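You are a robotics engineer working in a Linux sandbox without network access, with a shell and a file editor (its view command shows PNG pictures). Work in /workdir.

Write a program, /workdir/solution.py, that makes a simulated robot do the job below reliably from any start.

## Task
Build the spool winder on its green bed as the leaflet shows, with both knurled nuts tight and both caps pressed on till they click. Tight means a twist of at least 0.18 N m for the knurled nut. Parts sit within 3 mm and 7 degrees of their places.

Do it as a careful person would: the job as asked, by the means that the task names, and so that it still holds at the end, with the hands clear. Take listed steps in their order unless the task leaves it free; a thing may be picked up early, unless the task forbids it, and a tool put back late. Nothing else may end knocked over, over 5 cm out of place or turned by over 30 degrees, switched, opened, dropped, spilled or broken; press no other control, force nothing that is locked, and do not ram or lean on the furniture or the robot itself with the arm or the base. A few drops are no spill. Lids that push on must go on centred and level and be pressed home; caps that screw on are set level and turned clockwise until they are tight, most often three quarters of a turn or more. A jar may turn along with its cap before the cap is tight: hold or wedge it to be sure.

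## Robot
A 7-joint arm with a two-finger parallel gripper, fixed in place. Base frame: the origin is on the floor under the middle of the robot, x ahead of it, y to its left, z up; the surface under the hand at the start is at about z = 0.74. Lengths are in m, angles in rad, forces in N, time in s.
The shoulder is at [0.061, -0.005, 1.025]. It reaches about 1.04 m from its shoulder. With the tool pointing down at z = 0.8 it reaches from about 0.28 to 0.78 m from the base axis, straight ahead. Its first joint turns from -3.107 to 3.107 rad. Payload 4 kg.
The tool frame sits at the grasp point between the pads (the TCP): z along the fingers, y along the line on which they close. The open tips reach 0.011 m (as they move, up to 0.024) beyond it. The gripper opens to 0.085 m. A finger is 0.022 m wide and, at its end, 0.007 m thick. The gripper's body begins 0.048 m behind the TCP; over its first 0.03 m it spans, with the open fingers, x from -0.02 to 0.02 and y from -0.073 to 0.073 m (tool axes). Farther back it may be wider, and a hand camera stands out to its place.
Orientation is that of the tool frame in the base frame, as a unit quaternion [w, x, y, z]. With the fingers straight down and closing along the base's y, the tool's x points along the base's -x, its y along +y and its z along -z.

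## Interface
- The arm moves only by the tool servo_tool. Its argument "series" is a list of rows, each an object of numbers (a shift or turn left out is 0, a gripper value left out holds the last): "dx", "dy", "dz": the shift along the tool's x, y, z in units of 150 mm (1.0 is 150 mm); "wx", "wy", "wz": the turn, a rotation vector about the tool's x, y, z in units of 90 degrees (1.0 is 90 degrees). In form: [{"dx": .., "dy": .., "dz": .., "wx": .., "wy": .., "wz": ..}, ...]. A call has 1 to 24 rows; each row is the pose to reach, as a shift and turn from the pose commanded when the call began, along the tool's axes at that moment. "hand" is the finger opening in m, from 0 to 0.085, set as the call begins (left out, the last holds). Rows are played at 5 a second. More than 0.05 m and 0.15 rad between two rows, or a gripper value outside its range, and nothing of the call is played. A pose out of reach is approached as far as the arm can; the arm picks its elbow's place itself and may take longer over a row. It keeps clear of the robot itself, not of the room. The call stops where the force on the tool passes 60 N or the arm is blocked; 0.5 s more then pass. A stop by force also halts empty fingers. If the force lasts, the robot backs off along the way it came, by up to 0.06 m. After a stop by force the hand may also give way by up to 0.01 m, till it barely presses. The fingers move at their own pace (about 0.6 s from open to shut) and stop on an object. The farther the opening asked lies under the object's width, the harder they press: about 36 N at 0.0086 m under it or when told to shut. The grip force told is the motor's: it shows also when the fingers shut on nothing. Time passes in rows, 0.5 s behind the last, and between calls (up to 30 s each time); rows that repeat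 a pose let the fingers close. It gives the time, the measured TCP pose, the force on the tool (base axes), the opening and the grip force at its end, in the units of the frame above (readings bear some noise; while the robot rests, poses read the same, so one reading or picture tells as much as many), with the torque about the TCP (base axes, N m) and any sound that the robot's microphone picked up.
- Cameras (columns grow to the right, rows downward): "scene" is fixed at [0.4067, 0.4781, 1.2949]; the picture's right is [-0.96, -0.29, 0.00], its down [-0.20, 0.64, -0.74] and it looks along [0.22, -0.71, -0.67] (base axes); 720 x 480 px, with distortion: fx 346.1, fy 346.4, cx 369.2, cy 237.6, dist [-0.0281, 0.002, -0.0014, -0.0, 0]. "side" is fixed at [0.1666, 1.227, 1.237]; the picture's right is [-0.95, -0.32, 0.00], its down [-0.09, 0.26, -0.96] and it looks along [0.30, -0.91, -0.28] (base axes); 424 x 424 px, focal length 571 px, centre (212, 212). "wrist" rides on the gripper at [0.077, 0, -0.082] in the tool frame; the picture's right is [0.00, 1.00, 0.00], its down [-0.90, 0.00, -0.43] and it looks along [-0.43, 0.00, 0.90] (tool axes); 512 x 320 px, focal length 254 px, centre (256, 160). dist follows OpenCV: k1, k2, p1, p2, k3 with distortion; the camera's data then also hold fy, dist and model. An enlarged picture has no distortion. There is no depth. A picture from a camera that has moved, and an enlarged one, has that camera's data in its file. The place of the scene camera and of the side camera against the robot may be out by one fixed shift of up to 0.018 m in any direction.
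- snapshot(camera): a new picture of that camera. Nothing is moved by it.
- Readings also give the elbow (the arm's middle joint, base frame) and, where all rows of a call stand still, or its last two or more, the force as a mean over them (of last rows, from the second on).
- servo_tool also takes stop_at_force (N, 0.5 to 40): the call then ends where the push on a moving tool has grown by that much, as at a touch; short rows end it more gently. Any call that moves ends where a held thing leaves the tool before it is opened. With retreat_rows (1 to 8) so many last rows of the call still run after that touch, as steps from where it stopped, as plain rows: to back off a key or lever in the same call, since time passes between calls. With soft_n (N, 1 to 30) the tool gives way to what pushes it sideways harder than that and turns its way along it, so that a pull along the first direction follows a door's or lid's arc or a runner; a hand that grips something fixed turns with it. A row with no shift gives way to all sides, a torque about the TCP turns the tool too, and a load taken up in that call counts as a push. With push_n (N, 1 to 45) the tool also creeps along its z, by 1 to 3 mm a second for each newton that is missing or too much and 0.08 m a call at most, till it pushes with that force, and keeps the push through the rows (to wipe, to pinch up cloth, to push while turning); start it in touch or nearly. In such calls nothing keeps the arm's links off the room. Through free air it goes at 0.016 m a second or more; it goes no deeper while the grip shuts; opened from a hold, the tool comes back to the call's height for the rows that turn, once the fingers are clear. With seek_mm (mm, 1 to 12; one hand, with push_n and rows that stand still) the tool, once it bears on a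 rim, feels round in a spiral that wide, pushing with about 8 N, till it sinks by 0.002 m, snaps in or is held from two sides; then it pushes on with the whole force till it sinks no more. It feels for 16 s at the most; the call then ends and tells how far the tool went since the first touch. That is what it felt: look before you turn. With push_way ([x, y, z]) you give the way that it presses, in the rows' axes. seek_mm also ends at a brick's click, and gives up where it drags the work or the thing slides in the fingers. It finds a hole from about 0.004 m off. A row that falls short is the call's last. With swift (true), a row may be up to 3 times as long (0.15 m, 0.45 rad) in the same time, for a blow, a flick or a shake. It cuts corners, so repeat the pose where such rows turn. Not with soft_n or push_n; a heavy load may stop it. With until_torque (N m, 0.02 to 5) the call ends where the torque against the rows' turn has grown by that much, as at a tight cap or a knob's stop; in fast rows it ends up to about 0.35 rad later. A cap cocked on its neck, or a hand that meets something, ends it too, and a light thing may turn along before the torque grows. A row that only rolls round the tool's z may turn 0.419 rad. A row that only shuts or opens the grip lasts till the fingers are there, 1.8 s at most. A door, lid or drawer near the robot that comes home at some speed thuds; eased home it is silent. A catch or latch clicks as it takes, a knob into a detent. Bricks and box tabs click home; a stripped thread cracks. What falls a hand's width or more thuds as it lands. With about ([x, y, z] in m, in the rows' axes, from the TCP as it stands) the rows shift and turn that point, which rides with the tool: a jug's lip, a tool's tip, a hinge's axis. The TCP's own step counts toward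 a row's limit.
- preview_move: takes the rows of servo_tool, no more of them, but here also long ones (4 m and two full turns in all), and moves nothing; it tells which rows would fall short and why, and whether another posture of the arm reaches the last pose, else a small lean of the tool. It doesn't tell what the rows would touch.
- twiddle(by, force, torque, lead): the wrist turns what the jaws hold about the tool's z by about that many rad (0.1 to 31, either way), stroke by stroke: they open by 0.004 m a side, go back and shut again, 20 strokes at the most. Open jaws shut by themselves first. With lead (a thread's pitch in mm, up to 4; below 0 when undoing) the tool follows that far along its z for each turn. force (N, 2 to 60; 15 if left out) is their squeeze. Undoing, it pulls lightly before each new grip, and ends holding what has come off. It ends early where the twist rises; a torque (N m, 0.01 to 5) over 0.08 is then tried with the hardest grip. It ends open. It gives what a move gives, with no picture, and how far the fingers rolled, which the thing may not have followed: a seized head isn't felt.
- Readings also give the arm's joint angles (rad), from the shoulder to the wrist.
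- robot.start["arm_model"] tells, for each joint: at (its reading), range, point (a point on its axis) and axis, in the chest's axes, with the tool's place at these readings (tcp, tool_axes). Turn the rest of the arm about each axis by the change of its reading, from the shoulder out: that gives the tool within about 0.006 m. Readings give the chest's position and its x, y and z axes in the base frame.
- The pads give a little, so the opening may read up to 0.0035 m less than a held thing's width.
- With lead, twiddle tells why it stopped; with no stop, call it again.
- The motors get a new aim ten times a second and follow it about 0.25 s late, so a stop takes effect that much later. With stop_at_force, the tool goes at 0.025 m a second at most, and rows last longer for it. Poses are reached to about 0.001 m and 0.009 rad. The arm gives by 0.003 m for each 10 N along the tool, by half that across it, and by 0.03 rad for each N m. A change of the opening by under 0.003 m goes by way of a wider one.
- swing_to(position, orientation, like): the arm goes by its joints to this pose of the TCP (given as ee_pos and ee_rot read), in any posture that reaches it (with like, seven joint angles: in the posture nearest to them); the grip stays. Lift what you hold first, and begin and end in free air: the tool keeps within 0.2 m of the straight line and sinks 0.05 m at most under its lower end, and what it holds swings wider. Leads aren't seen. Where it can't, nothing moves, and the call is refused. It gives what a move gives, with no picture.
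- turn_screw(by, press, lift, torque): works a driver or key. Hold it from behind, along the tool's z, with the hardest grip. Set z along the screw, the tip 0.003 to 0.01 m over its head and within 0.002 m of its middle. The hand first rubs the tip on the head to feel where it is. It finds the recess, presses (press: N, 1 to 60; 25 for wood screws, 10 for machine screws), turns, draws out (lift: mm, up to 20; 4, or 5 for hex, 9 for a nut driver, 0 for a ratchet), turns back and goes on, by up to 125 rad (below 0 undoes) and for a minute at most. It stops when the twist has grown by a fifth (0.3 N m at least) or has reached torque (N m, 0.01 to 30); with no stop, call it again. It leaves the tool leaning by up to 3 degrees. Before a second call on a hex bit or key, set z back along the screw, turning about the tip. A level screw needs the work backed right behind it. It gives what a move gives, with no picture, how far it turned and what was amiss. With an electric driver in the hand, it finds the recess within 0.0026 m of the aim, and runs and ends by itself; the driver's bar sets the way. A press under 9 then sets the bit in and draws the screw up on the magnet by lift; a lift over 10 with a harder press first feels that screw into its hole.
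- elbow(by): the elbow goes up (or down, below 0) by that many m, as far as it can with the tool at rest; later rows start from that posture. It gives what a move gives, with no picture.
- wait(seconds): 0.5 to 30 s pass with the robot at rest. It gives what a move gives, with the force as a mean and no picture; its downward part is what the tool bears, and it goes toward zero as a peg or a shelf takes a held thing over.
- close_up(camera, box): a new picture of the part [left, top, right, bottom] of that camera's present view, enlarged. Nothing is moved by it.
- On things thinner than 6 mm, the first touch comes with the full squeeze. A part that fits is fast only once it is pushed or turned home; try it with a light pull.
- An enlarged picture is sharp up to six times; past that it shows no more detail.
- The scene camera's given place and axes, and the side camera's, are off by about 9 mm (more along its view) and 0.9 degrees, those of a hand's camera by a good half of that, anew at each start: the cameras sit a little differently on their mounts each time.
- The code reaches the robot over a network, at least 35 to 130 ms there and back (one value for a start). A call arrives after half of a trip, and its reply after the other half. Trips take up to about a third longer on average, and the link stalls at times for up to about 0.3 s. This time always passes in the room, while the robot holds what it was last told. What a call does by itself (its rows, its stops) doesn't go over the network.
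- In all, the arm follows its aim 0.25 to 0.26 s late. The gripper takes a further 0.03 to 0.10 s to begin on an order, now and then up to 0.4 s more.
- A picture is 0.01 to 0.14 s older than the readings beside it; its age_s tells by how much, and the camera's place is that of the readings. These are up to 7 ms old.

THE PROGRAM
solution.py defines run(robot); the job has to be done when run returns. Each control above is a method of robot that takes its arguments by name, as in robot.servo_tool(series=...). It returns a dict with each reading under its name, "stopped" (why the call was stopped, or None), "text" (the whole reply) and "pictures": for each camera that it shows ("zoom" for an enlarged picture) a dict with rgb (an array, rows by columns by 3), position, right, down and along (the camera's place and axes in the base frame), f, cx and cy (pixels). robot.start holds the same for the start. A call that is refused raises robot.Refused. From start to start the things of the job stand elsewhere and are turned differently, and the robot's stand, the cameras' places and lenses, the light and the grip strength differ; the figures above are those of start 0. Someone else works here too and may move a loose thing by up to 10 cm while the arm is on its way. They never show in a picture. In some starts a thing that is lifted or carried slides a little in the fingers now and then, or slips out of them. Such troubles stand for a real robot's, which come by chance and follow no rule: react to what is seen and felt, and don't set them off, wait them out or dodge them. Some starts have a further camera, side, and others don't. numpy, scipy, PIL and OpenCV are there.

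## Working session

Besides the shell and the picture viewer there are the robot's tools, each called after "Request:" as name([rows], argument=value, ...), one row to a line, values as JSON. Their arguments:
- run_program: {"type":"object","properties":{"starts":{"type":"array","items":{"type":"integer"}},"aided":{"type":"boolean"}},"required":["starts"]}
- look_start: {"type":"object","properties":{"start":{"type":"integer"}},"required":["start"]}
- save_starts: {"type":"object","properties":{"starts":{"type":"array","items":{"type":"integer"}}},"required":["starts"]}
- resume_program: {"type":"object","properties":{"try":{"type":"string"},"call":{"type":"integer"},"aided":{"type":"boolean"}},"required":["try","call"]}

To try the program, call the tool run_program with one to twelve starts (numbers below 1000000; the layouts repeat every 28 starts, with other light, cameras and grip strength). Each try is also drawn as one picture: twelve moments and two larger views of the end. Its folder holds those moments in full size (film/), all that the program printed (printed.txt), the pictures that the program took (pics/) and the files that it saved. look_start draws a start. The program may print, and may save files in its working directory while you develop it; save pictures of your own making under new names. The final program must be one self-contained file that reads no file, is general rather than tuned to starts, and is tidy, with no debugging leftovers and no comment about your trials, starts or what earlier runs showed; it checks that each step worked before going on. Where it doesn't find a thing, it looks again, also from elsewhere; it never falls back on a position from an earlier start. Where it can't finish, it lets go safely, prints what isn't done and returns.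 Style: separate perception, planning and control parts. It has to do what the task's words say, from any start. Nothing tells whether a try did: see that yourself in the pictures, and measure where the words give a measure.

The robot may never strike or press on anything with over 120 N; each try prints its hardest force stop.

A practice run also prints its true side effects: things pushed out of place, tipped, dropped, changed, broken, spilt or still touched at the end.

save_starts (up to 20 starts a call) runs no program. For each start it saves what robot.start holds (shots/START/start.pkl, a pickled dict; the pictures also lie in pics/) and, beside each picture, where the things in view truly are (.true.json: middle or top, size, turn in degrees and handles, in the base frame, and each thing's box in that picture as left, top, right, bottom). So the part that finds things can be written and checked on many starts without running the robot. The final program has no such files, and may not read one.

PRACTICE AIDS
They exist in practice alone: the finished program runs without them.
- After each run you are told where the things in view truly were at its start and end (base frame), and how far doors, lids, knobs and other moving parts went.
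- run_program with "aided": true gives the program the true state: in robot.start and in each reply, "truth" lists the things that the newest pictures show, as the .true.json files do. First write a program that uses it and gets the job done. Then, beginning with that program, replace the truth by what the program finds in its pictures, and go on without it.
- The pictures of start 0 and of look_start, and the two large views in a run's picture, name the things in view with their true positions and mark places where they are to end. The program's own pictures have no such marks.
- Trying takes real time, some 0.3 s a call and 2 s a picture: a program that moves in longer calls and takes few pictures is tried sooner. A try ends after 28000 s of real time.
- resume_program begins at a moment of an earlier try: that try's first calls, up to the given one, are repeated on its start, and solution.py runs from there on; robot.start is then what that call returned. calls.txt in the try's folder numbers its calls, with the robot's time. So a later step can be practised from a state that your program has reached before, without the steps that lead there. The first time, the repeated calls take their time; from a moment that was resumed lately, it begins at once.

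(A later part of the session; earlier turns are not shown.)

Request:
run_program(starts=[8], aided=true)

```text
start 8: the program crashed; ended at 148 s after 87 calls; force stops 1, the hardest at 62 N; side effects: none; picture: runs/008_start8/film.png
truly, at the start (base frame, m): large gear middle [0.47, 0.239, 0.767], turned -161.0 degrees; medium gear middle [0.367, 0.029, 0.748], turned -153.0 degrees; spindle gear middle [0.681, 0.256, 0.777], turned 95.0 degrees; gear bridge middle [0.692, -0.017, 0.756], turned -91.0 degrees; spacer middle [0.425, 0.105, 0.748], turned -60.0 degrees; spacer middle [0.554, -0.398, 0.748], turned 13.0 degrees; crank handle middle [0.616, 0.15, 0.76], turned 118.0 degrees; bare spool middle [0.421, -0.096, 0.76], turned 4.0 degrees; thread guide middle [0.69, -0.305, 0.774], turned -90.0 degrees; cone disc middle [0.738, -0.106, 0.745], turned 74.0 degrees; silk cone middle [0.463, -0.293, 0.777], turned -170.0 degrees; knurled nut middle [0.674, -0.184, 0.747], turned 73.0 degrees; knurled nut middle [0.605, -0.331, 0.747], turned 75.0 degrees; crank cap middle [0.44, -0.014, 0.747], turned -166.0 degrees; spool cap middle [0.535, -0.176, 0.747], turned -13.0 degrees
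truly, at the end (base frame, m): large gear middle [0.494, 0.243, 0.767], turned -159.0 degrees; medium gear middle [0.53, -0.023, 0.76], turned -94.0 degrees; spindle gear middle [0.681, 0.256, 0.777], turned 95.0 degrees; gear bridge middle [0.692, -0.017, 0.756], turned -91.0 degrees; spacer middle [0.425, 0.105, 0.748], turned -60.0 degrees; spacer middle [0.554, -0.398, 0.748], turned 13.0 degrees; crank handle middle [0.616, 0.15, 0.76], turned 118.0 degrees; bare spool middle [0.421, -0.096, 0.76], turned 4.0 degrees; thread guide middle [0.69, -0.305, 0.774], turned -90.0 degrees; cone disc middle [0.738, -0.106, 0.745], turned 74.0 degrees; silk cone middle [0.463, -0.293, 0.777], turned -170.0 degrees; knurled nut middle [0.674, -0.184, 0.747], turned 73.0 degrees; knurled nut middle [0.605, -0.331, 0.747], turned 75.0 degrees; crank cap middle [0.44, -0.014, 0.747], turned -166.0 degrees; spool cap middle [0.535, -0.176, 0.747], turned -13.0 degrees; steel thimble middle [0.655, 0.375, 0.751], turned -90.0 degrees
 ===== spindle gear
[ 131.1 #74]    >> out of reach, approached as far as the arm can: row 13 (row 13: joint 1 at its end (1 is at the shoulder); short by 0.012 m and 0.017 rad) [-0.3, 0.3, 0.3] 0.0564
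[ 131.1 #74] travel 1 1.56s j [3.063, -1.288, 1.702, 0.951, 1.255, 1.641, -0.496] err [-21.3  -35.9   -3.69]
[ 132.0 #75]    >> out of reach, approached as far as the arm can: row 1 [-0.5, 0.4, -0.6] 0.0564
[ 133.8 #76]    >> mean force: [-0.14, -0.08, -0.13] [-0.5, -0.7, -0.9] 0.0256
[ 133.8 #77] spindle gear found [-0.8  -0.29  0.  ] -0.030117574458825378 0.8529411764705882
[ 133.8 #77] grasp heading -165.00000000000003 tilt 0.0
[ 135.6 #78] travel 1 0.62s j [3.06, -1.286, 1.702, 0.958, 1.253, 1.639, -0.497] err [-21.1  -36.41  -3.39]
[ 136.6 #79]    >> out of reach, approached as far as the arm can: row 1 [-1.2, 0.6, -0.2] 0.0256
[ 142.0 #81]    >> out of reach, approached as far as the arm can: row 2 (row 2: joint 1 at its end (1 is at the shoulder); short by 0.02 m and 0.052 rad) [-0.2, 0.6, 0.0] 0.0256
[ 142.8 #82]    >> out of reach, approached as far as the arm can: row 1 (row 1: joint 1 at its end (1 is at the shoulder); short by 0.015 m and 0.035 rad) [-0.4, 0.2, 0.4] 0.0256
[ 143.6 #83]    >> out of reach, approached as far as the arm can: row 1 (row 1: joint 1 at its end (1 is at the shoulder); short by 0.015 m and 0.035 rad) [0.0, 0.8, -0.6] 0.0256
[ 144.4 #84]    >> out of reach, approached as far as the arm can: row 1 (row 1: joint 1 at its end (1 is at the shoulder); short by 0.014 m and 0.035 rad) [0.0, -0.4, 0.2] 0.0256
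[ 146.0 #85]    >> mean force: [0.05, -0.01, 0.14] [-0.2, 0.3, -0.6] 0.0
[ 146.0 #85] gripped 0.0 30.7 [-0.2  0.3 -0.6] [-16.5  -24.01  -2.39]
[ 146.0 #86]  table fit [-0.05 -0.07  0.  ] rot [0.   0.   0.05] 0.6796875
[ 146.0 #86]  free fit [ 0.09  0.02 -0.38] rot [ 0.22 -0.6   0.  ] 0.6796875
Traceback (most recent call last):
  File "solution.py", line 1054, in run
    job.pick(entry); job.fit(seat)
                     ~~~~~~~^^^^^^
  File "solution.py", line 1021, in fit
    self.travel(goal.shifted((rise+0.01)*UP)@self.held.inverse())
    ~~~~~~~~~~~^^^^^^^^^^^^^^^^^^^^^^^^^^^^^^^^^^^^^^^^^^^^^^^^^^
  File "solution.py", line 956, in travel
    raise Trouble("no clear way")
<run_path>.Trouble: no clear way
```

```bash
cd /workdir; head -48 runs/008_start8/printed.txt | cut -c1-250
```

```text
[   3.2 #1]    >> out of reach, approached as far as the arm can: row 13 (row 13: joint 6, 7 at its end (1 is at the shoulder); short by 0.005 m and 0.07 rad) [0.9, 0.2, -0.9] 0.0854
[   4.2 #2]    >> out of reach, approached as far as the arm can: row 2 (row 2: joint 6, 7 at its end (1 is at the shoulder); short by 0.028 m and 0.0 rad) [-0.2, 0.6, 0.4] 0.0854
[   4.2 #2] travel 1 0.40s j [2.423, -1.169, 1.061, 1.552, 1.133, 2.039, 3.063] err [-60.21  19.2   87.01]
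[   5.1 #3]    >> out of reach, approached as far as the arm can: row 1 [0.1, 0.1, -0.9] 0.0854
[   6.5 #6]    >> out of reach, approached as far as the arm can: row 3 (row 3: joint 6, 7 at its end (1 is at the shoulder); short by 0.002 m and 0.105 rad) [0.1, -1.1, -0.1] 0.0854
[   6.5 #6] travel 1 0.74s j [2.428, -1.178, 1.047, 1.562, 1.136, 2.049, 3.063] err [-3.36 16.69 95.68]
[   7.5 #7]    >> out of reach, approached as far as the arm can: row 1 [0.7, -0.6, 1.1] 0.0854
[   8.9 #10]    >> out of reach, approached as far as the arm can: row 3 (row 3: joint 6, 7 at its end (1 is at the shoulder); short by 0.004 m and 0.105 rad) [0.2, -0.8, -0.3] 0.0854
[   8.9 #10] travel 1 0.65s j [2.423, -1.18, 1.04, 1.581, 1.141, 2.042, 3.068] err [-64.99  12.4   85.31]
[   9.8 #11]    >> out of reach, approached as far as the arm can: row 1 [-0.3, 0.5, -0.2] 0.0854
[  14.4 #14] travel 1 1.56s j [2.236, -0.754, 1.347, 1.815, 0.925, 1.529, 1.571] err [-128.62   40.99   84.29]
[  16.5 #17] mount [ 3.34 -5.59 -2.45] rot [ 0.07 -0.01 -0.44] bed [529.2   34.94 740.01] rot [  0.     0.   -89.75] 0.9805527123848515
[  16.5 #17] ===== large gear
[  22.2 #18] travel 1 1.53s j [1.689, -0.906, 1.651, 1.714, 0.923, 1.391, 2.904] err [ -44.4  -502.3    83.43]
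[  23.5 #19]    >> out of reach, approached as far as the arm can: row 1 [-0.1, 0.6, -0.6] 0.0854
[  25.3 #20]    >> mean force: [0.0, -0.05, -0.13] [-0.6, 0.5, 0.1] 0.0336
[  25.3 #21] large gear found [0. 0. 0.] -6.000000000000009 0.0
[  25.3 #21] grasp heading -149.99999999999997 tilt 0.0
[  26.7 #22]    >> mean force: [-0.14, -0.02, 0.04] [0.5, -0.5, -0.2] 0.0336
[  26.7 #22] travel 1 0.35s j [1.723, -0.761, 1.85, 1.71, 0.768, 1.253, 3.049] err [ -44.1  -501.9    84.03]
[  27.6 #23]    >> out of reach, approached as far as the arm can: row 1 [0.0, 0.1, 0.2] 0.0336
[  34.7 #25]    >> stopped in row 15: the force on the tool passed its limit at 62 N (the readings are from after the stop); the commanded pose is now the measured one [0.4, 1.2, 0.8] 0.0336
[  46.7 #30]    >> mean force: [0.02, -0.06, 0.03] [0.1, 0.1, 0.2] 0.0
[  46.7 #30] gripped 0.0 30.0 [0.1 0.1 0.2] [ 0.1   0.5  -0.37]
[  46.7 #31]  table fit [-2.41 -2.18  0.  ] rot [ 0.    0.   -2.05] 0.1134453781512605
[  46.7 #31]  free fit [ 0.15 -0.09  0.96] rot [0.04 2.55 0.26] 0.13524590163934427
[  53.9 #33] travel 1 1.93s j [2.676, -0.637, 2.423, 1.691, 0.457, 0.974, -1.721] err [ 4.6  -3.62 16.89]
[  55.4 #34]    >> out of reach, approached as far as the arm can: row 1 [0.1, -0.8, -0.3] 0.0
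[  55.4 #35]  recheck [-0.63  0.07 -1.36] rot [-0.04 -2.68 -0.73] 0.08583690987124463 0.0
[  60.6 #40]  above err [-0.23  0.75 66.73] heading 104.60325866936073
[  63.2 #41]    >> stopped in row 10: touch [0.3, 1.8, 0.3] 0.0
[  63.2 #41]  down False [ 0.07  0.65 44.23] [0.3 1.8 0.3]
[  80.2 #42]    >> mean force: [2.56, -0.34, 7.91] | the tool went since the first touch: [-0.002, -0.0046, 0.0001] [3.8, 0.0, 7.9] 0.0
[  80.2 #42]  sought [-1.51 -3.8  44.15] [3.8 0.  7.9]
[  82.2 #43]    >> mean force: [-0.09, -0.04, -0.08] [0.1, -0.3, 0.3] 0.0298
[  85.4 #46]  seated [0.07 2.53 0.  ] -3.323884411708019 0.062111801242236024
[  85.4 #46] ===== medium gear
[  90.0 #47] travel 1 2.01s j [2.37, -0.681, 1.984, 2.285, 0.927, 0.801, -0.915] err [-3.3  -0.4  -3.58]
[  92.3 #48]    >> out of reach, approached as far as the arm can: row 1 [0.1, 0.0, -0.2] 0.0298
[  93.9 #49]    >> mean force: [0.06, 0.1, 0.19] [-0.8, 0.2, 0.4] 0.0586
[  93.9 #50] medium gear found [-0.41 -0.87  0.  ] 0.37179848691207035 0.8652482269503546
[  93.9 #50] grasp heading -172.62820151308793 tilt 0.0
[  95.6 #51] travel 1 0.62s j [2.836, -0.407, 2.733, 2.274, 0.319, 0.524, -0.218] err [-3.59 -0.13 -3.28]
[  96.5 #52]    >> out of reach, approached as far as the arm can: row 1 [-0.4, -0.2, -0.6] 0.0586
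[ 105.5 #58]    >> mean force: [0.18, 0.15, 0.0] [0.9, -0.1, -0.9] 0.047
[ 105.5 #58] gripped 0.047 37.5 [ 0.9 -0.1 -0.9] [ 0.01 -0.23 -0.08]
[ 105.5 #59]  table fit [-0.07  0.63 -0.  ] rot [-0.   -0.   -0.05] 0.7894736842105263
[ 105.5 #59]  free fit [ 0.62  0.01 -0.82] rot [-0.04  0.01 -0.  ] 0.7744360902255639
```

```bash
cd /workdir; ls; wc -l src/*.py dev/*.py; cat dev/build.sh
```

```text
dev
pics
runs
shots
solution.py
src
start0
   11 src/00_head.py
   73 src/10_geometry.py
   16 src/15_hand.py
  136 src/20_shapes.py
  106 src/25_kit.py
  131 src/30_view.py
   88 src/32_fitting.py
  245 src/40_planning.py
  110 src/50_arm.py
  138 src/60_job.py
   30 dev/bedfit0.py
   64 dev/bedfit1.py
   26 dev/devtools.py
   56 dev/dims.py
   78 dev/lib0.py
   14 dev/mont.py
   24 dev/rect.py
   15 dev/t1.py
   14 dev/tab.py
   20 dev/tab2.py
 1395 total
#!/bin/bash
cd /workdir
if [ "$1" = final ]; then cat src/*.py | grep -v '# DEV$' > solution.py
else cat src/*.py > solution.py; echo >> solution.py; cat dev/devtools.py >> solution.py; fi
python3 -c "import runpy; runpy.run_path('solution.py')"
```

```bash
cd /workdir; cat src/00_head.py src/10_geometry.py src/15_hand.py src/20_shapes.py src/25_kit.py
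```

```text
"""Builds the spool winder on its bed, step by step as the leaflet shows."""

from dataclasses import dataclass
from functools import lru_cache

import cv2
import numpy as np
from scipy import ndimage
from scipy.optimize import least_squares
from scipy.spatial.transform import Rotation

# ---------------------------------------------------------------------------
# Geometry
# ---------------------------------------------------------------------------

MM = 1e-3
UP = np.array([0.0, 0.0, 1.0])


def turn(vector):
    return Rotation.from_rotvec(vector).as_matrix()


def rotvec(matrix):
    return Rotation.from_matrix(matrix).as_rotvec()


def about_z(angle):
    return turn(UP * angle)


def unit(vector):
    return vector / np.maximum(np.linalg.norm(vector, axis=-1, keepdims=True), 1e-12)


def wrap(angle, period=2 * np.pi):
    return (angle + period / 2) % period - period / 2


def level(vector):
    return np.array([vector[0], vector[1], 0.0])


def angle_between(a, b):
    return float(np.arctan2(np.linalg.norm(np.cross(a, b)), np.dot(a, b)))


def swing_onto(a, b):
    """The least rotation that takes direction a to direction b."""
    return turn(unit(np.cross(a, b)) * angle_between(a, b))


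class Pose:
    """A rigid placement; a @ b chains two of them and a(points) maps points."""

    def __init__(self, p=(0, 0, 0), R=None):
        self.p = np.array(p, float)
        self.R = np.eye(3) if R is None else np.array(R, float)

    def __call__(self, points):
        return np.asarray(points, float) @ self.R.T + self.p

    def __matmul__(self, other):
        return Pose(self(other.p), self.R @ other.R)

    def inverse(self):
        return Pose(-self.R.T @ self.p, self.R.T)

    def shifted(self, shift):
        return Pose(self.p + shift, self.R)

    def nudged(self, twist):
        """Shifted by twist[:3] and turned in place by twist[3:], in the outer axes."""
        return Pose(self.p + twist[:3], turn(twist[3:6]) @ self.R)

    @property
    def yaw(self):
        return float(np.arctan2(self.R[1, 0], self.R[0, 0]))

    @property
    def lean(self):
        return angle_between(self.R[:, 2], UP)


def tip_reach(opening):
    """How far the finger tips stand beyond the TCP."""
    return np.sqrt(0.057 ** 2 - ((opening - 0.011) / 2) ** 2) - 0.0328


def finger_boxes(opening):
    """Corner pairs of boxes, in the tool's frame, round the pads and the links behind them."""
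    half, tip = opening / 2, tip_reach(opening)
    boxes = [((-0.011, half, tip - 0.019), (0.011, half + 0.009, tip)),
             ((-0.011, half, tip - 0.038), (0.011, half + 0.014, tip - 0.019)),
             ((-0.020, half, tip - 0.062), (0.020, half + 0.032, tip - 0.038))]
    mirror = np.array([1, -1, 1])
    return [(np.minimum(side * low, side * high), np.maximum(side * low, side * high))
            for low, high in np.array(boxes) for side in (1, mirror)]


# ---------------------------------------------------------------------------
# Perception: shapes
# ---------------------------------------------------------------------------

class Solid:
    """An upright prism or frustum (given in mm), or a hole of that form.

    The outline is a radius or a polygon that is star-shaped about `at`. Rims named in
    `creases` ("top", "foot") show as edges even where they are not on the silhouette.
    """

    def __init__(self, outline, foot, top, taper=1.0, at=(0, 0), hole=False, creases=("top",)):
        self.round = np.isscalar(outline)
        self.foot, self.top, self.taper = foot * MM, top * MM, taper
        self.at, self.hole, self.creases = np.array(at) * MM, hole, creases
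        if self.round:
            self.radius = outline * MM
            angles = np.linspace(0, 2 * np.pi, int(np.clip(5 * outline, 20, 72)), endpoint=False)
            spokes = np.stack([np.cos(angles), np.sin(angles)], 1)
            self.rim, self.along = self.radius * spokes, spokes[:, ::-1] * [-1, 1]
        else:
            corners = np.array(outline, float) * MM
            self.rim, self.along = self._sample(corners, 2 * MM)
            dense = np.concatenate([corners, self._sample(corners, 0.3 * MM)[0]])
            self.bearings = np.linspace(-np.pi, np.pi, 1441)
            self.radii = np.interp(self.bearings, np.arctan2(dense[:, 1], dense[:, 0]),
                                   np.linalg.norm(dense, axis=1), period=2 * np.pi)
            self.radius = self.radii.max()

    @staticmethod
    def _sample(corners, spacing):
        points, along = [], []
        for a, b in zip(corners, np.roll(corners, -1, 0)):
            count = max(1, int(round(np.linalg.norm(b - a) / spacing)))
            points += [a + (b - a) * (k + 0.5) / count for k in range(count)]
            along += [unit(b - a)] * count
        return np.array(points), np.array(along)

    def contains(self, points, margin):
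        flat, z = points[..., :2] - self.at, points[..., 2]
        radius = self.radius
        if not self.round:
            bearing = np.arctan2(flat[..., 1], flat[..., 0])
            radius = self.radii[((bearing + np.pi) * (720 / np.pi) + 0.5).astype(int)]
        radius = radius * (1 + (self.taper - 1) * (z - self.foot) / (self.top - self.foot))
        return ((np.hypot(flat[..., 0], flat[..., 1]) < radius - margin)
                & (z >= self.foot + min(margin, 0)) & (z <= self.top - min(margin, 0)))

    def curves(self, eye):
        """Points, tangents and crease flags of both rims and of the sides' outline."""
        curves = []
        for name, z, scale in (("foot", self.foot, 1.0), ("top", self.top, self.taper)):
            if name in self.creases or not self.hole:
                points = np.c_[self.at + self.rim * scale, np.full(len(self.rim), z)]
                curves.append((points, np.c_[self.along, np.zeros(len(points))], name in self.creases))
        height = self.top - self.foot
        if self.round and not self.hole and height >= 3 * MM:
            flat = eye[:2] - self.at
            at_eye = self.radius * (1 + (self.taper - 1) * (eye[2] - self.foot) / height)
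            if abs(at_eye) < np.linalg.norm(flat):
                count = int(height / (1.5 * MM))
                share = ((np.arange(count) + 0.5) / count)[:, None]
                for side in (-1, 1):
                    bearing = np.arctan2(flat[1], flat[0]) + side * np.arccos(at_eye / np.linalg.norm(flat))
                    spoke = self.radius * np.array([np.cos(bearing), np.sin(bearing)])
                    a, b = np.r_[self.at + spoke, self.foot], np.r_[self.at + spoke * self.taper, self.top]
                    curves.append((a + share * (b - a), np.tile(unit(b - a), (count, 1)), True))
        return curves


class Ring(Solid):
    """An upright ring of wire whose axis is x."""

    def __init__(self, height, radius, wire):
        super().__init__(rectangle(2 * wire, 2 * (radius + wire)), height - radius, height + radius + wire)
        angles = np.linspace(-0.9, np.pi + 0.9, 26)
        spokes = np.stack([0 * angles, np.cos(angles), np.sin(angles)], 1)
        self.wire, self.core = wire * MM, (UP * height + radius * spokes) * MM
        self.run = np.cross([1, 0, 0], spokes)

    def contains(self, points, margin):
        return np.zeros(points.shape[:-1], bool)

    def curves(self, eye):
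        out = self.wire * unit(np.cross(self.run, eye - self.core))
        return [(self.core + side * out, self.run, True) for side in (-1, 1)]


class Shape:
    """A union of solids less its holes, standing on z = 0."""

    RAY_STEPS = MM * np.r_[0.5, 1, 1.5, np.arange(2, 12, 1.0), np.arange(12, 90, 3.0)]

    def __init__(self, *solids):
        self.solids = solids
        self.height = max(s.top for s in solids if not s.hole)
        self.hull = np.concatenate([
            np.c_[s.at + s.rim[::max(1, len(s.rim) // 24)] * scale,
                  np.full(len(s.rim[::max(1, len(s.rim) // 24)]), z)]
            for s in solids if not s.hole for z, scale in ((s.foot, 1.0), (s.top, s.taper))])
        self.radius = np.linalg.norm(self.hull[:, :2], axis=1).max()

    def contains(self, points, margin=0.12 * MM):
        inside = np.zeros(points.shape[:-1], bool)
        for solid in self.solids:
            if not solid.hole:
                inside |= solid.contains(points, margin)
        for solid in self.solids:
            if solid.hole:
                inside &= ~solid.contains(points, -margin)
        return inside

    def contour(self, eye):
        """Points and tangents of the edges that show from `eye` (in the shape's frame)."""
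        curves = [curve for solid in self.solids for curve in solid.curves(eye)]
        points = np.concatenate([c[0] for c in curves])
        tangents = np.concatenate([c[1] for c in curves])
        crease = np.concatenate([np.full(len(c[0]), c[2]) for c in curves])
        rays = unit(eye - points)[:, None]
        covered = self.contains(points[:, None] + rays * self.RAY_STEPS[:, None]).any(1)
        backed = self.contains(points[:, None] - rays * self.RAY_STEPS[:6, None]).any(1)
        shown = ~covered & (crease | ~backed)
        return points[shown], tangents[shown]


def rectangle(length, width):
    return [(length / 2, -width / 2), (length / 2, width / 2), (-length / 2, width / 2), (-length / 2, -width / 2)]


def cogs(count, root, tip, root_share, tip_share):
    """The outline of a gear with a tooth on the x axis; shares are parts of the pitch."""
    corners = ((root, -root_share), (tip, -tip_share), (tip, tip_share), (root, root_share))
    angles = [(radius, 2 * np.pi * (k + share / 2) / count) for k in range(count) for radius, share in corners]
    return [(radius * np.cos(angle), radius * np.sin(angle)) for radius, angle in angles]


# ---------------------------------------------------------------------------
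# The kit. Lengths in mm; the bed's frame stands on the table under the large
# gear's pin, with x along the row of pins.
# ---------------------------------------------------------------------------

BED_TOP = 12
PINS = {  # x, y, height over the bed, radius, radius of the flat top
    "left stud": (-51, 0, 32, 4.0, 3.0), "axle": (0, 0, 62, 3.7, 2.8), "idler pin": (58, 0, 14.8, 2.7, 1.85),
    "spindle pin": (94.4, 0, 19.8, 2.7, 1.85), "right stud": (143, 0, 32, 4.0, 3.0),
    "cone pin": (136.9, 60.9, 44.7, 4.7, 3.2),
}
SOCKET = (67, 66.8)
BOLTS = ((-60, -31), (171.1, -31), (171.1, 81.9), (-60, 79.9))
PLATE = Solid(rectangle(249, 129), 0, BED_TOP, at=(55.5, 25))
SOCKET_SOLIDS = (Solid(8.7, BED_TOP, BED_TOP + 13.7, at=SOCKET),
                 Solid(4.8, BED_TOP, BED_TOP + 13.7, at=SOCKET, hole=True))
BOLT_SOLIDS = tuple(Solid(3.45, BED_TOP, BED_TOP + 2, at=at) for at in BOLTS)
BED = Shape(PLATE, *SOCKET_SOLIDS, *BOLT_SOLIDS,
            *(Solid(r, BED_TOP, BED_TOP + h, at=(x, y)) for x, y, h, r, _ in PINS.values()))
BED_MARKS = Shape(*SOCKET_SOLIDS, *(Solid(3.45, BED_TOP + 1.8, BED_TOP + 2, at=at) for at in BOLTS),
                  *(Solid(r, BED_TOP + h - 0.1, BED_TOP + h, at=(x, y)) for x, y, h, _, r in PINS.values()))


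@dataclass(eq=False)
class Kind:
    """A sort of part: how it looks and how it is held."""

    name: str
    shape: Shape
    width: float                 # between the pads
    floor: float                 # height of the finger tips over the part's foot
    symmetry: int = 0            # times that it looks the same in a turn; 0 if it is round
    teeth: int = 0
    closing: tuple = ()          # directions (degrees, its own frame) in which the pads may close
    rest: float = 0.0            # height of its foot over the table where it is laid out
    most_tilt: float = 25.0      # degrees that the tool may lean when it is fitted


def bore(radius, height, x=0.0):
    return Solid(radius, 0, height, at=(x, 0), hole=True)


def crank_plate():
    side = [(38.7, 4.4), (37.2, 7.7), (33.7, 9.3), (-7.2, 13.65), (-29.4, 13.65), (-32.9, 12.15), (-34.4, 8.65)]
    return Solid(side + [(x, -y) for x, y in side[::-1]], 0, 10.2, at=(20, 0))


BOTH = ("top", "foot")
LARGE_GEAR = Kind("large gear", Shape(
    Solid(cogs(30, 33.2, 38.15, 0.64, 0.24), 0, 9), Solid(10.6, 9, 44.3, creases=BOTH),
    Solid(rectangle(14.2, 14.2), 44.3, 54), bore(4.25, 54)), width=21.2, floor=20, symmetry=2, teeth=30)
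MEDIUM_GEAR = Kind("medium gear", Shape(
    Solid(cogs(18, 18.7, 23.65, 0.68, 0.2), 0, 9), Solid(8.55, 9, 15.1, creases=BOTH), bore(3.4, 15.1)),
    width=47, floor=2, symmetry=18, teeth=18, closing=tuple(range(10, 180, 20)))
SPINDLE_GEAR = Kind("spindle gear", Shape(
    Solid(cogs(12, 11.6, 16.4, 0.7, 0.21), 0, 9), Solid(6.7, 9, 24.5, creases=BOTH), Solid(3.4, 24.5, 73.2)),
    width=13.4, floor=12, symmetry=12, teeth=12)
SPACER = Kind("spacer", Shape(Solid(8.2, 0, 16), bore(4.9, 16)), width=16.4, floor=3)
CONE_DISC = Kind("cone disc", Shape(Solid(23.7, 0, 9.8), bore(5.95, 9.8)), width=47.4, floor=2)
BRIDGE = Kind("gear bridge", Shape(
    Solid(rectangle(221.6, 33.6), 0, 8.2), bore(4.9, 8.2, -97), bore(11.9, 8.2, -46), bore(8.8, 8.2, 48.4),
    bore(4.9, 8.2, 97)), width=33.6, floor=-3, symmetry=1, closing=(90,), rest=12)
NUT = Kind("knurled nut", Shape(Solid(8.5, 0, 4, creases=()), Solid(12.45, 4, 13.9), bore(5, 13.9)),
           width=25, floor=3, most_tilt=0)
GUIDE = Kind("thread guide", Shape(
    Solid(4, 0, 12, creases=()), Solid(6.6, 12, 47.4, creases=("foot",)), Solid(6.6, 47.4, 51.1, 0.35, creases=()),
    Ring(57, 7, 1.2)), width=13.2, floor=24, symmetry=2, closing=(-20, -10, 0, 10, 20), rest=2)
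CRANK = Kind("crank handle", Shape(
    crank_plate(), Solid(rectangle(15.7, 15.7), 0, 10.2, hole=True),
    Solid(6, 10.2, 32, 1.41, at=(48.1, 0), creases=()), Solid(8.48, 32, 39.5, 0.72, at=(48.1, 0), creases=())),
    width=27.3, floor=2, symmetry=1, closing=(90,))
SPOOL = Kind("bare spool", Shape(
    Solid(14.9, 0, 3), Solid(8.4, 3, 37, creases=()), Solid(14.9, 37, 40.1, creases=()), bore(4.1, 40.1)),
    width=29.8, floor=22)
CONE = Kind("silk cone", Shape(
    Solid(20.8, 0, 5, creases=()), Solid(20.7, 5, 65.5, 0.7, creases=()),
    Solid(9.6, 65.5, 73, 0.875, creases=("foot",))), width=33, floor=48)
CRANK_CAP = Kind("crank cap", Shape(Solid(10.4, 0, 11.9, creases=()), Solid(10.4, 11.9, 15.2, 0.57, creases=())),
                 width=20.8, floor=2.5, most_tilt=0)
SPOOL_CAP = Kind("spool cap", Shape(Solid(8.4, 0, 11.8, creases=()), Solid(8.4, 11.8, 14.9, 0.59, creases=())),
                 width=16.8, floor=2.5, most_tilt=0)


@dataclass(eq=False)
class Seat:
    """Where a part belongs: its foot in the bed's frame, and the height at which it begins to slide on."""

    kind: Kind
    x: float
    y: float
    z: float
    entry: float
    fastening: str = "slide"


LEAFLET = (
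    Seat(LARGE_GEAR, 0, 0, 0, 62), Seat(MEDIUM_GEAR, 58, 0, 0, 15), Seat(SPINDLE_GEAR, 94.4, 0, 0, 20),
    Seat(SPACER, -51, 0, 0, 32), Seat(SPACER, 143, 0, 0, 32), Seat(CONE_DISC, 136.9, 60.9, 0, 45),
    Seat(BRIDGE, 46, 0, 16, 74),
    Seat(NUT, -51, 0, 24, 32, "screw"), Seat(NUT, 143, 0, 24, 32, "screw"), Seat(GUIDE, *SOCKET, 2, 14),
    Seat(CRANK, 0, 0, 44.3, 62), Seat(SPOOL, 94.4, 0, 24.5, 74), Seat(CONE, 136.9, 60.9, 10, 45),
    Seat(CRANK_CAP, 0, 0, 54.5, 62, "press"), Seat(SPOOL_CAP, 94.4, 0, 65, 74, "press"),
)
KINDS = tuple(dict.fromkeys(seat.kind for seat in LEAFLET))
```

```bash
cd /workdir; cat src/30_view.py src/32_fitting.py
```

```text
# ---------------------------------------------------------------------------
# Perception: pictures and fitting shapes to their edges
# ---------------------------------------------------------------------------

class View:
    """One picture of the hand camera; `mount` corrects the camera's given place."""

    EDGE_FLOOR = 4.0

    def __init__(self, picture, mount, tool=None, opening=None):
        axes = np.stack([picture["right"], picture["down"], picture["along"]], 1)
        self.given = Pose(picture["position"], Rotation.from_matrix(axes).as_matrix())
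        self.camera = self.given @ mount
        self.tool, self.opening = tool, opening
        self.f = picture["f"]
        self.centre = np.array([picture["cx"], picture["cy"]]) - 0.5
        self.rgb = np.asarray(picture["rgb"])
        self.size = np.array(self.rgb.shape[1::-1])
        self.smooth = cv2.GaussianBlur(self.rgb.astype(np.float32), (0, 0), 0.9)

    def pixels(self, local):
        return local[..., :2] / np.maximum(local[..., 2:], 1e-3) * self.f + self.centre

    def project(self, points):
        return self.pixels(self.camera.inverse()(points))

    def on_plane(self, pixels, z):
        flat = (np.asarray(pixels, float) - self.centre) / self.f
        rays = np.concatenate([flat, np.ones_like(flat[..., :1])], -1) @ self.camera.R.T
        return self.camera.p + rays * (z - self.camera.p[2]) / np.minimum(rays[..., 2:], -1e-3)

    def inside(self, pixels, border=2):
        return ((pixels > border) & (pixels < self.size - 1 - border)).all(-1)

    def sample(self, pixels, image=None):
        pixels = pixels.astype(np.float32)
        return cv2.remap(self.smooth if image is None else image, pixels[..., 0], pixels[..., 1],
                         cv2.INTER_LINEAR, borderMode=cv2.BORDER_REPLICATE)

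    def behind_fingers(self, points):
        """Which points the pads or the fingers' links hide."""
        if self.tool is None:
            return np.zeros(len(points), bool)
        to_tool = self.tool.inverse()
        start, eye = to_tool(points), to_tool(self.camera.p)
        hidden = np.zeros(len(points), bool)
        for low, high in finger_boxes(self.opening):
            with np.errstate(divide="ignore", invalid="ignore"):
                a, b = (low - 0.6 * MM - start) / (eye - start), (high + 0.6 * MM - start) / (eye - start)
            hidden |= np.maximum(np.minimum(a, b).max(1), 0) < np.minimum(np.maximum(a, b).min(1), 1)
        return hidden

    def outline(self, shape, placed, hide=None):
        """The visible edge points of a shape placed in the camera's frame, their pixels and normals."""
        points, tangents = shape.contour(placed.inverse().p)
        pixels = self.pixels(placed(points))
        run = self.pixels(placed(points + 0.1 * MM * tangents)) - pixels
        world = (self.camera @ placed)(points)
        keep = self.inside(pixels) & ~self.behind_fingers(world)
        if hide is not None:
            keep &= ~hide(world, self.camera.p)
        return points[keep], pixels[keep], unit(run[keep])[:, ::-1] * [1, -1]

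    def edges(self, pixels, normals, reach):
        """Offset along each normal of the best edge within `reach` pixels, and its strength."""
        steps = np.arange(-np.ceil(reach) - 1.5, np.ceil(reach) + 1.6, 0.5)
        profile = self.sample(pixels[:, None] + steps[None, :, None] * normals[:, None])
        slope = np.linalg.norm(profile[:, 3:] - profile[:, :-3], axis=2) / 1.5
        places = (steps[3:] + steps[:-3]) / 2
        before, here, after = slope[:, :-2], slope[:, 1:-1], slope[:, 2:]
        peak = (here >= before) & (here > after)
        merit = np.where(peak, np.sqrt(here) * np.exp(-0.5 * (places[1:-1] / reach) ** 2), 0)
        best, rows = merit.argmax(1), np.arange(len(pixels))
        a, b, c = before[rows, best], here[rows, best], after[rows, best]
        offset = places[1:-1][best] + 0.25 * (a - c) / np.minimum(a - 2 * b + c, -1e-6)
        found = peak[rows, best]
        return np.where(found, offset, 0), np.where(found, b, 0)

    def best_shift(self, pixels, normals, reach):
        """The shift of an outline, up to `reach` pixels, that lies best on edges, and its merit."""
        stride = max(1.0, reach / 16)
        if getattr(self, "_stride", None) != stride:
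            soft = cv2.GaussianBlur(self.smooth, (0, 0), 0.6 * stride)
            gx, gy = (cv2.Sobel(soft, cv2.CV_32F, *order) * (stride / 8) for order in ((1, 0), (0, 1)))
            self._stride = stride
            self._tensor = np.stack([(gx * gx).sum(2), (gx * gy).sum(2), (gy * gy).sum(2)], 2)
        skip = max(1, len(pixels) // 160)
        pixels, normals = pixels[::skip], normals[::skip]
        steps = np.arange(-reach, reach + 0.1, stride)
        shifts = np.stack(np.meshgrid(steps, steps), -1).reshape(-1, 2)
        spots = pixels[:, None] + shifts[None]
        tensor = self.sample(spots, self._tensor)
        mix = np.stack([normals[:, 0] ** 2, 2 * normals[:, 0] * normals[:, 1], normals[:, 1] ** 2], 1)
        across = np.maximum(np.einsum("nsk,nk->ns", tensor, mix), 0)
        aligned = across / (tensor[..., 0] + tensor[..., 2] + 1e-3)
        merit = (np.sqrt(across) / (np.sqrt(across) + 12) * aligned * self.inside(spots)).mean(0)
        return shifts[merit.argmax()], float(merit.max())


def fit_edges(shape, views, place, start, spread, reaches, hide=None):
    """Refine the parameters of place(x, view), the shape's pose in a view's camera frame.

    `spread` is how far each parameter may be off. Returns the parameters and the share
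    of the outline that lies on an edge.
    """
    x, spread, share = np.array(start, float), np.array(spread, float), 0.0
    for reach in reaches:
        rows, gaps, strengths = [], [], []
        for view in views:
            points, pixels, normals = view.outline(shape, place(x, view), hide)
            if len(points) < 8:
                continue
            offset, strength = view.edges(pixels, normals, reach)
            moved = [view.pixels(place(x + step, view)(points)) - pixels for step in np.diag(spread) * 1e-3]
            rows.append(np.stack([(m * normals).sum(1) * 1e3 for m in moved], 1))
            gaps.append(offset)
            strengths.append(strength)
        if not rows:
            return x, 0.0
        jacobian, gap, strength = np.concatenate(rows), np.concatenate(gaps), np.concatenate(strengths)
        trust = np.clip(strength / (3 * View.EDGE_FLOOR), 0, 1) ** 2
        step, weight = np.zeros(len(x)), trust
        for scale in (reach, reach / 2, max(0.8, reach / 4)):
            weight = trust / (1 + ((gap - jacobian @ step) / scale) ** 2) ** 2 / 4
            step = np.linalg.solve((jacobian.T * weight) @ jacobian + np.eye(len(x)),
                                   (jacobian.T * weight) @ gap - (x - start) / spread)
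        x = x + step * spread
        share = float(np.mean((np.abs(gap - jacobian @ step) < 2.0) & (strength > View.EDGE_FLOOR)))
    return x, share


def standing(height):
    """A placement for fit_edges: x, y and yaw of a shape whose foot is at that height."""
    return lambda x, view: view.camera.inverse() @ Pose([x[0], x[1], height], about_z(x[2]))


def slide_to_edges(shape, view, pose, reach, hide=None):
    """Shift a shape sideways, by up to `reach`, to where its outline best lies on edges."""
    placed = view.camera.inverse() @ pose
    points, pixels, normals = view.outline(shape, placed, hide)
    if len(points) < 12:
        return pose, 0.0
    middle = pose(points).mean(0)
    shift, merit = view.best_shift(pixels, normals, reach * view.f / np.linalg.norm(middle - view.camera.p))
    return pose.shifted(view.on_plane(view.project(middle) + shift, middle[2]) - middle), merit


def fit_standing(kind, view, guess, reach, yaw_doubt=np.pi, hide=None):
    """The pose of an upright part near `guess`, and the share of its outline that was seen."""
    period = 2 * np.pi / (kind.teeth or kind.symmetry or 1)
    stride = min(period / 6, 0.003 / kind.shape.radius)
    span = min(yaw_doubt, period / 2) if kind.symmetry else 0
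    turns = np.arange(-np.floor(span / stride), np.floor(span / stride) + 0.5) * stride
    tries = [slide_to_edges(kind.shape, view, guess.nudged(np.r_[0, 0, 0, 0, 0, t]), reach, hide) for t in turns]
    place, fits = standing(guess.p[2]), []
    for pose, _ in sorted(tries, key=lambda t: -t[1])[:2]:
        fits.append(fit_edges(kind.shape, [view], place, [*pose.p[:2], pose.yaw], [0.003, 0.003, 0.1],
                              (8, 5, 3, 2.5), hide))
    x, share = max(fits, key=lambda fit: fit[1])
    if kind.teeth > kind.symmetry and yaw_doubt > period / 2:
        x[2] = max(x[2] + period * np.arange(kind.teeth // kind.symmetry),
                   key=lambda yaw: drive_merit(view, place([x[0], x[1], yaw], view)))
    return Pose([x[0], x[1], guess.p[2]], about_z(x[2])), share


def drive_merit(view, placed):
    """How well the large gear's square drive lies on edges."""
    points, pixels, normals = view.outline(LARGE_GEAR.shape, placed)
    square = (points[:, 2] > 0.05) & (np.linalg.norm(points[:, :2], axis=1) > 0.006)
    if not square.any():
        return 0.0
    offset, strength = view.edges(pixels[square], normals[square], 3)
    return float(np.mean(strength / (strength + 4) * np.exp(-(offset / 2.5) ** 2)))


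def fit_held(kind, view, held, spread=1.0):
    """The pose of a part in the fingers (tool frame), which may have slid or swung from `held`."""
    pivot = np.array([0, 0, tip_reach(view.opening) - 0.006])
    to_camera = view.camera.inverse() @ view.tool

    def pose(x):
        swing = Pose(pivot + x[:3], turn([x[3], x[4], 0])) @ Pose(-pivot)
        return swing @ held @ Pose(R=about_z(x[5]))

    spreads = np.array([0.003, 0.0005, 0.003, 0.01, 0.1, 0.05]) * spread
    x, share = fit_edges(kind.shape, [view], lambda x, _: to_camera @ pose(x), np.zeros(6), spreads,
                         (12, 8, 5, 3, 2.5))
    return pose(x), share


def calibrate(views, bed):
    """The camera's true seat on the hand, and the bed's pose, from pictures of the bed."""
    def mount(x):
        return Pose(x[:3], turn(x[3:6]))

    def bed_pose(x):
        return bed.nudged(np.r_[x[6:9], 0, 0, x[9]])

    def place(x, view):
        return (view.given @ mount(x)).inverse() @ bed_pose(x)

    spread = np.array([0.004] * 3 + [0.008] * 3 + [0.01, 0.01, 0.0005, 0.03])
    sightings = []
    for view in views:
        points, pixels, normals = view.outline(BED, place(np.zeros(10), view))
        shift, _ = view.best_shift(pixels, normals, 0.06 * view.f)
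        sightings.append((view, points.mean(0), view.pixels(place(np.zeros(10), view)(points.mean(0))) + shift))

    def misses(scaled):
        x = scaled * spread
        return np.r_[np.concatenate([(v.pixels(place(x, v)(point)) - seen) / 3 for v, point, seen in sightings]), scaled]

    x = least_squares(misses, np.zeros(10), loss="soft_l1").x * spread
    x, _ = fit_edges(BED, views, place, x, spread, (12, 8, 5))
    x[8] = 0.0
    x, share = fit_edges(BED_MARKS, views, place, x, spread, (5, 4, 3, 2, 2))
    return mount(x), bed_pose(x), share
```

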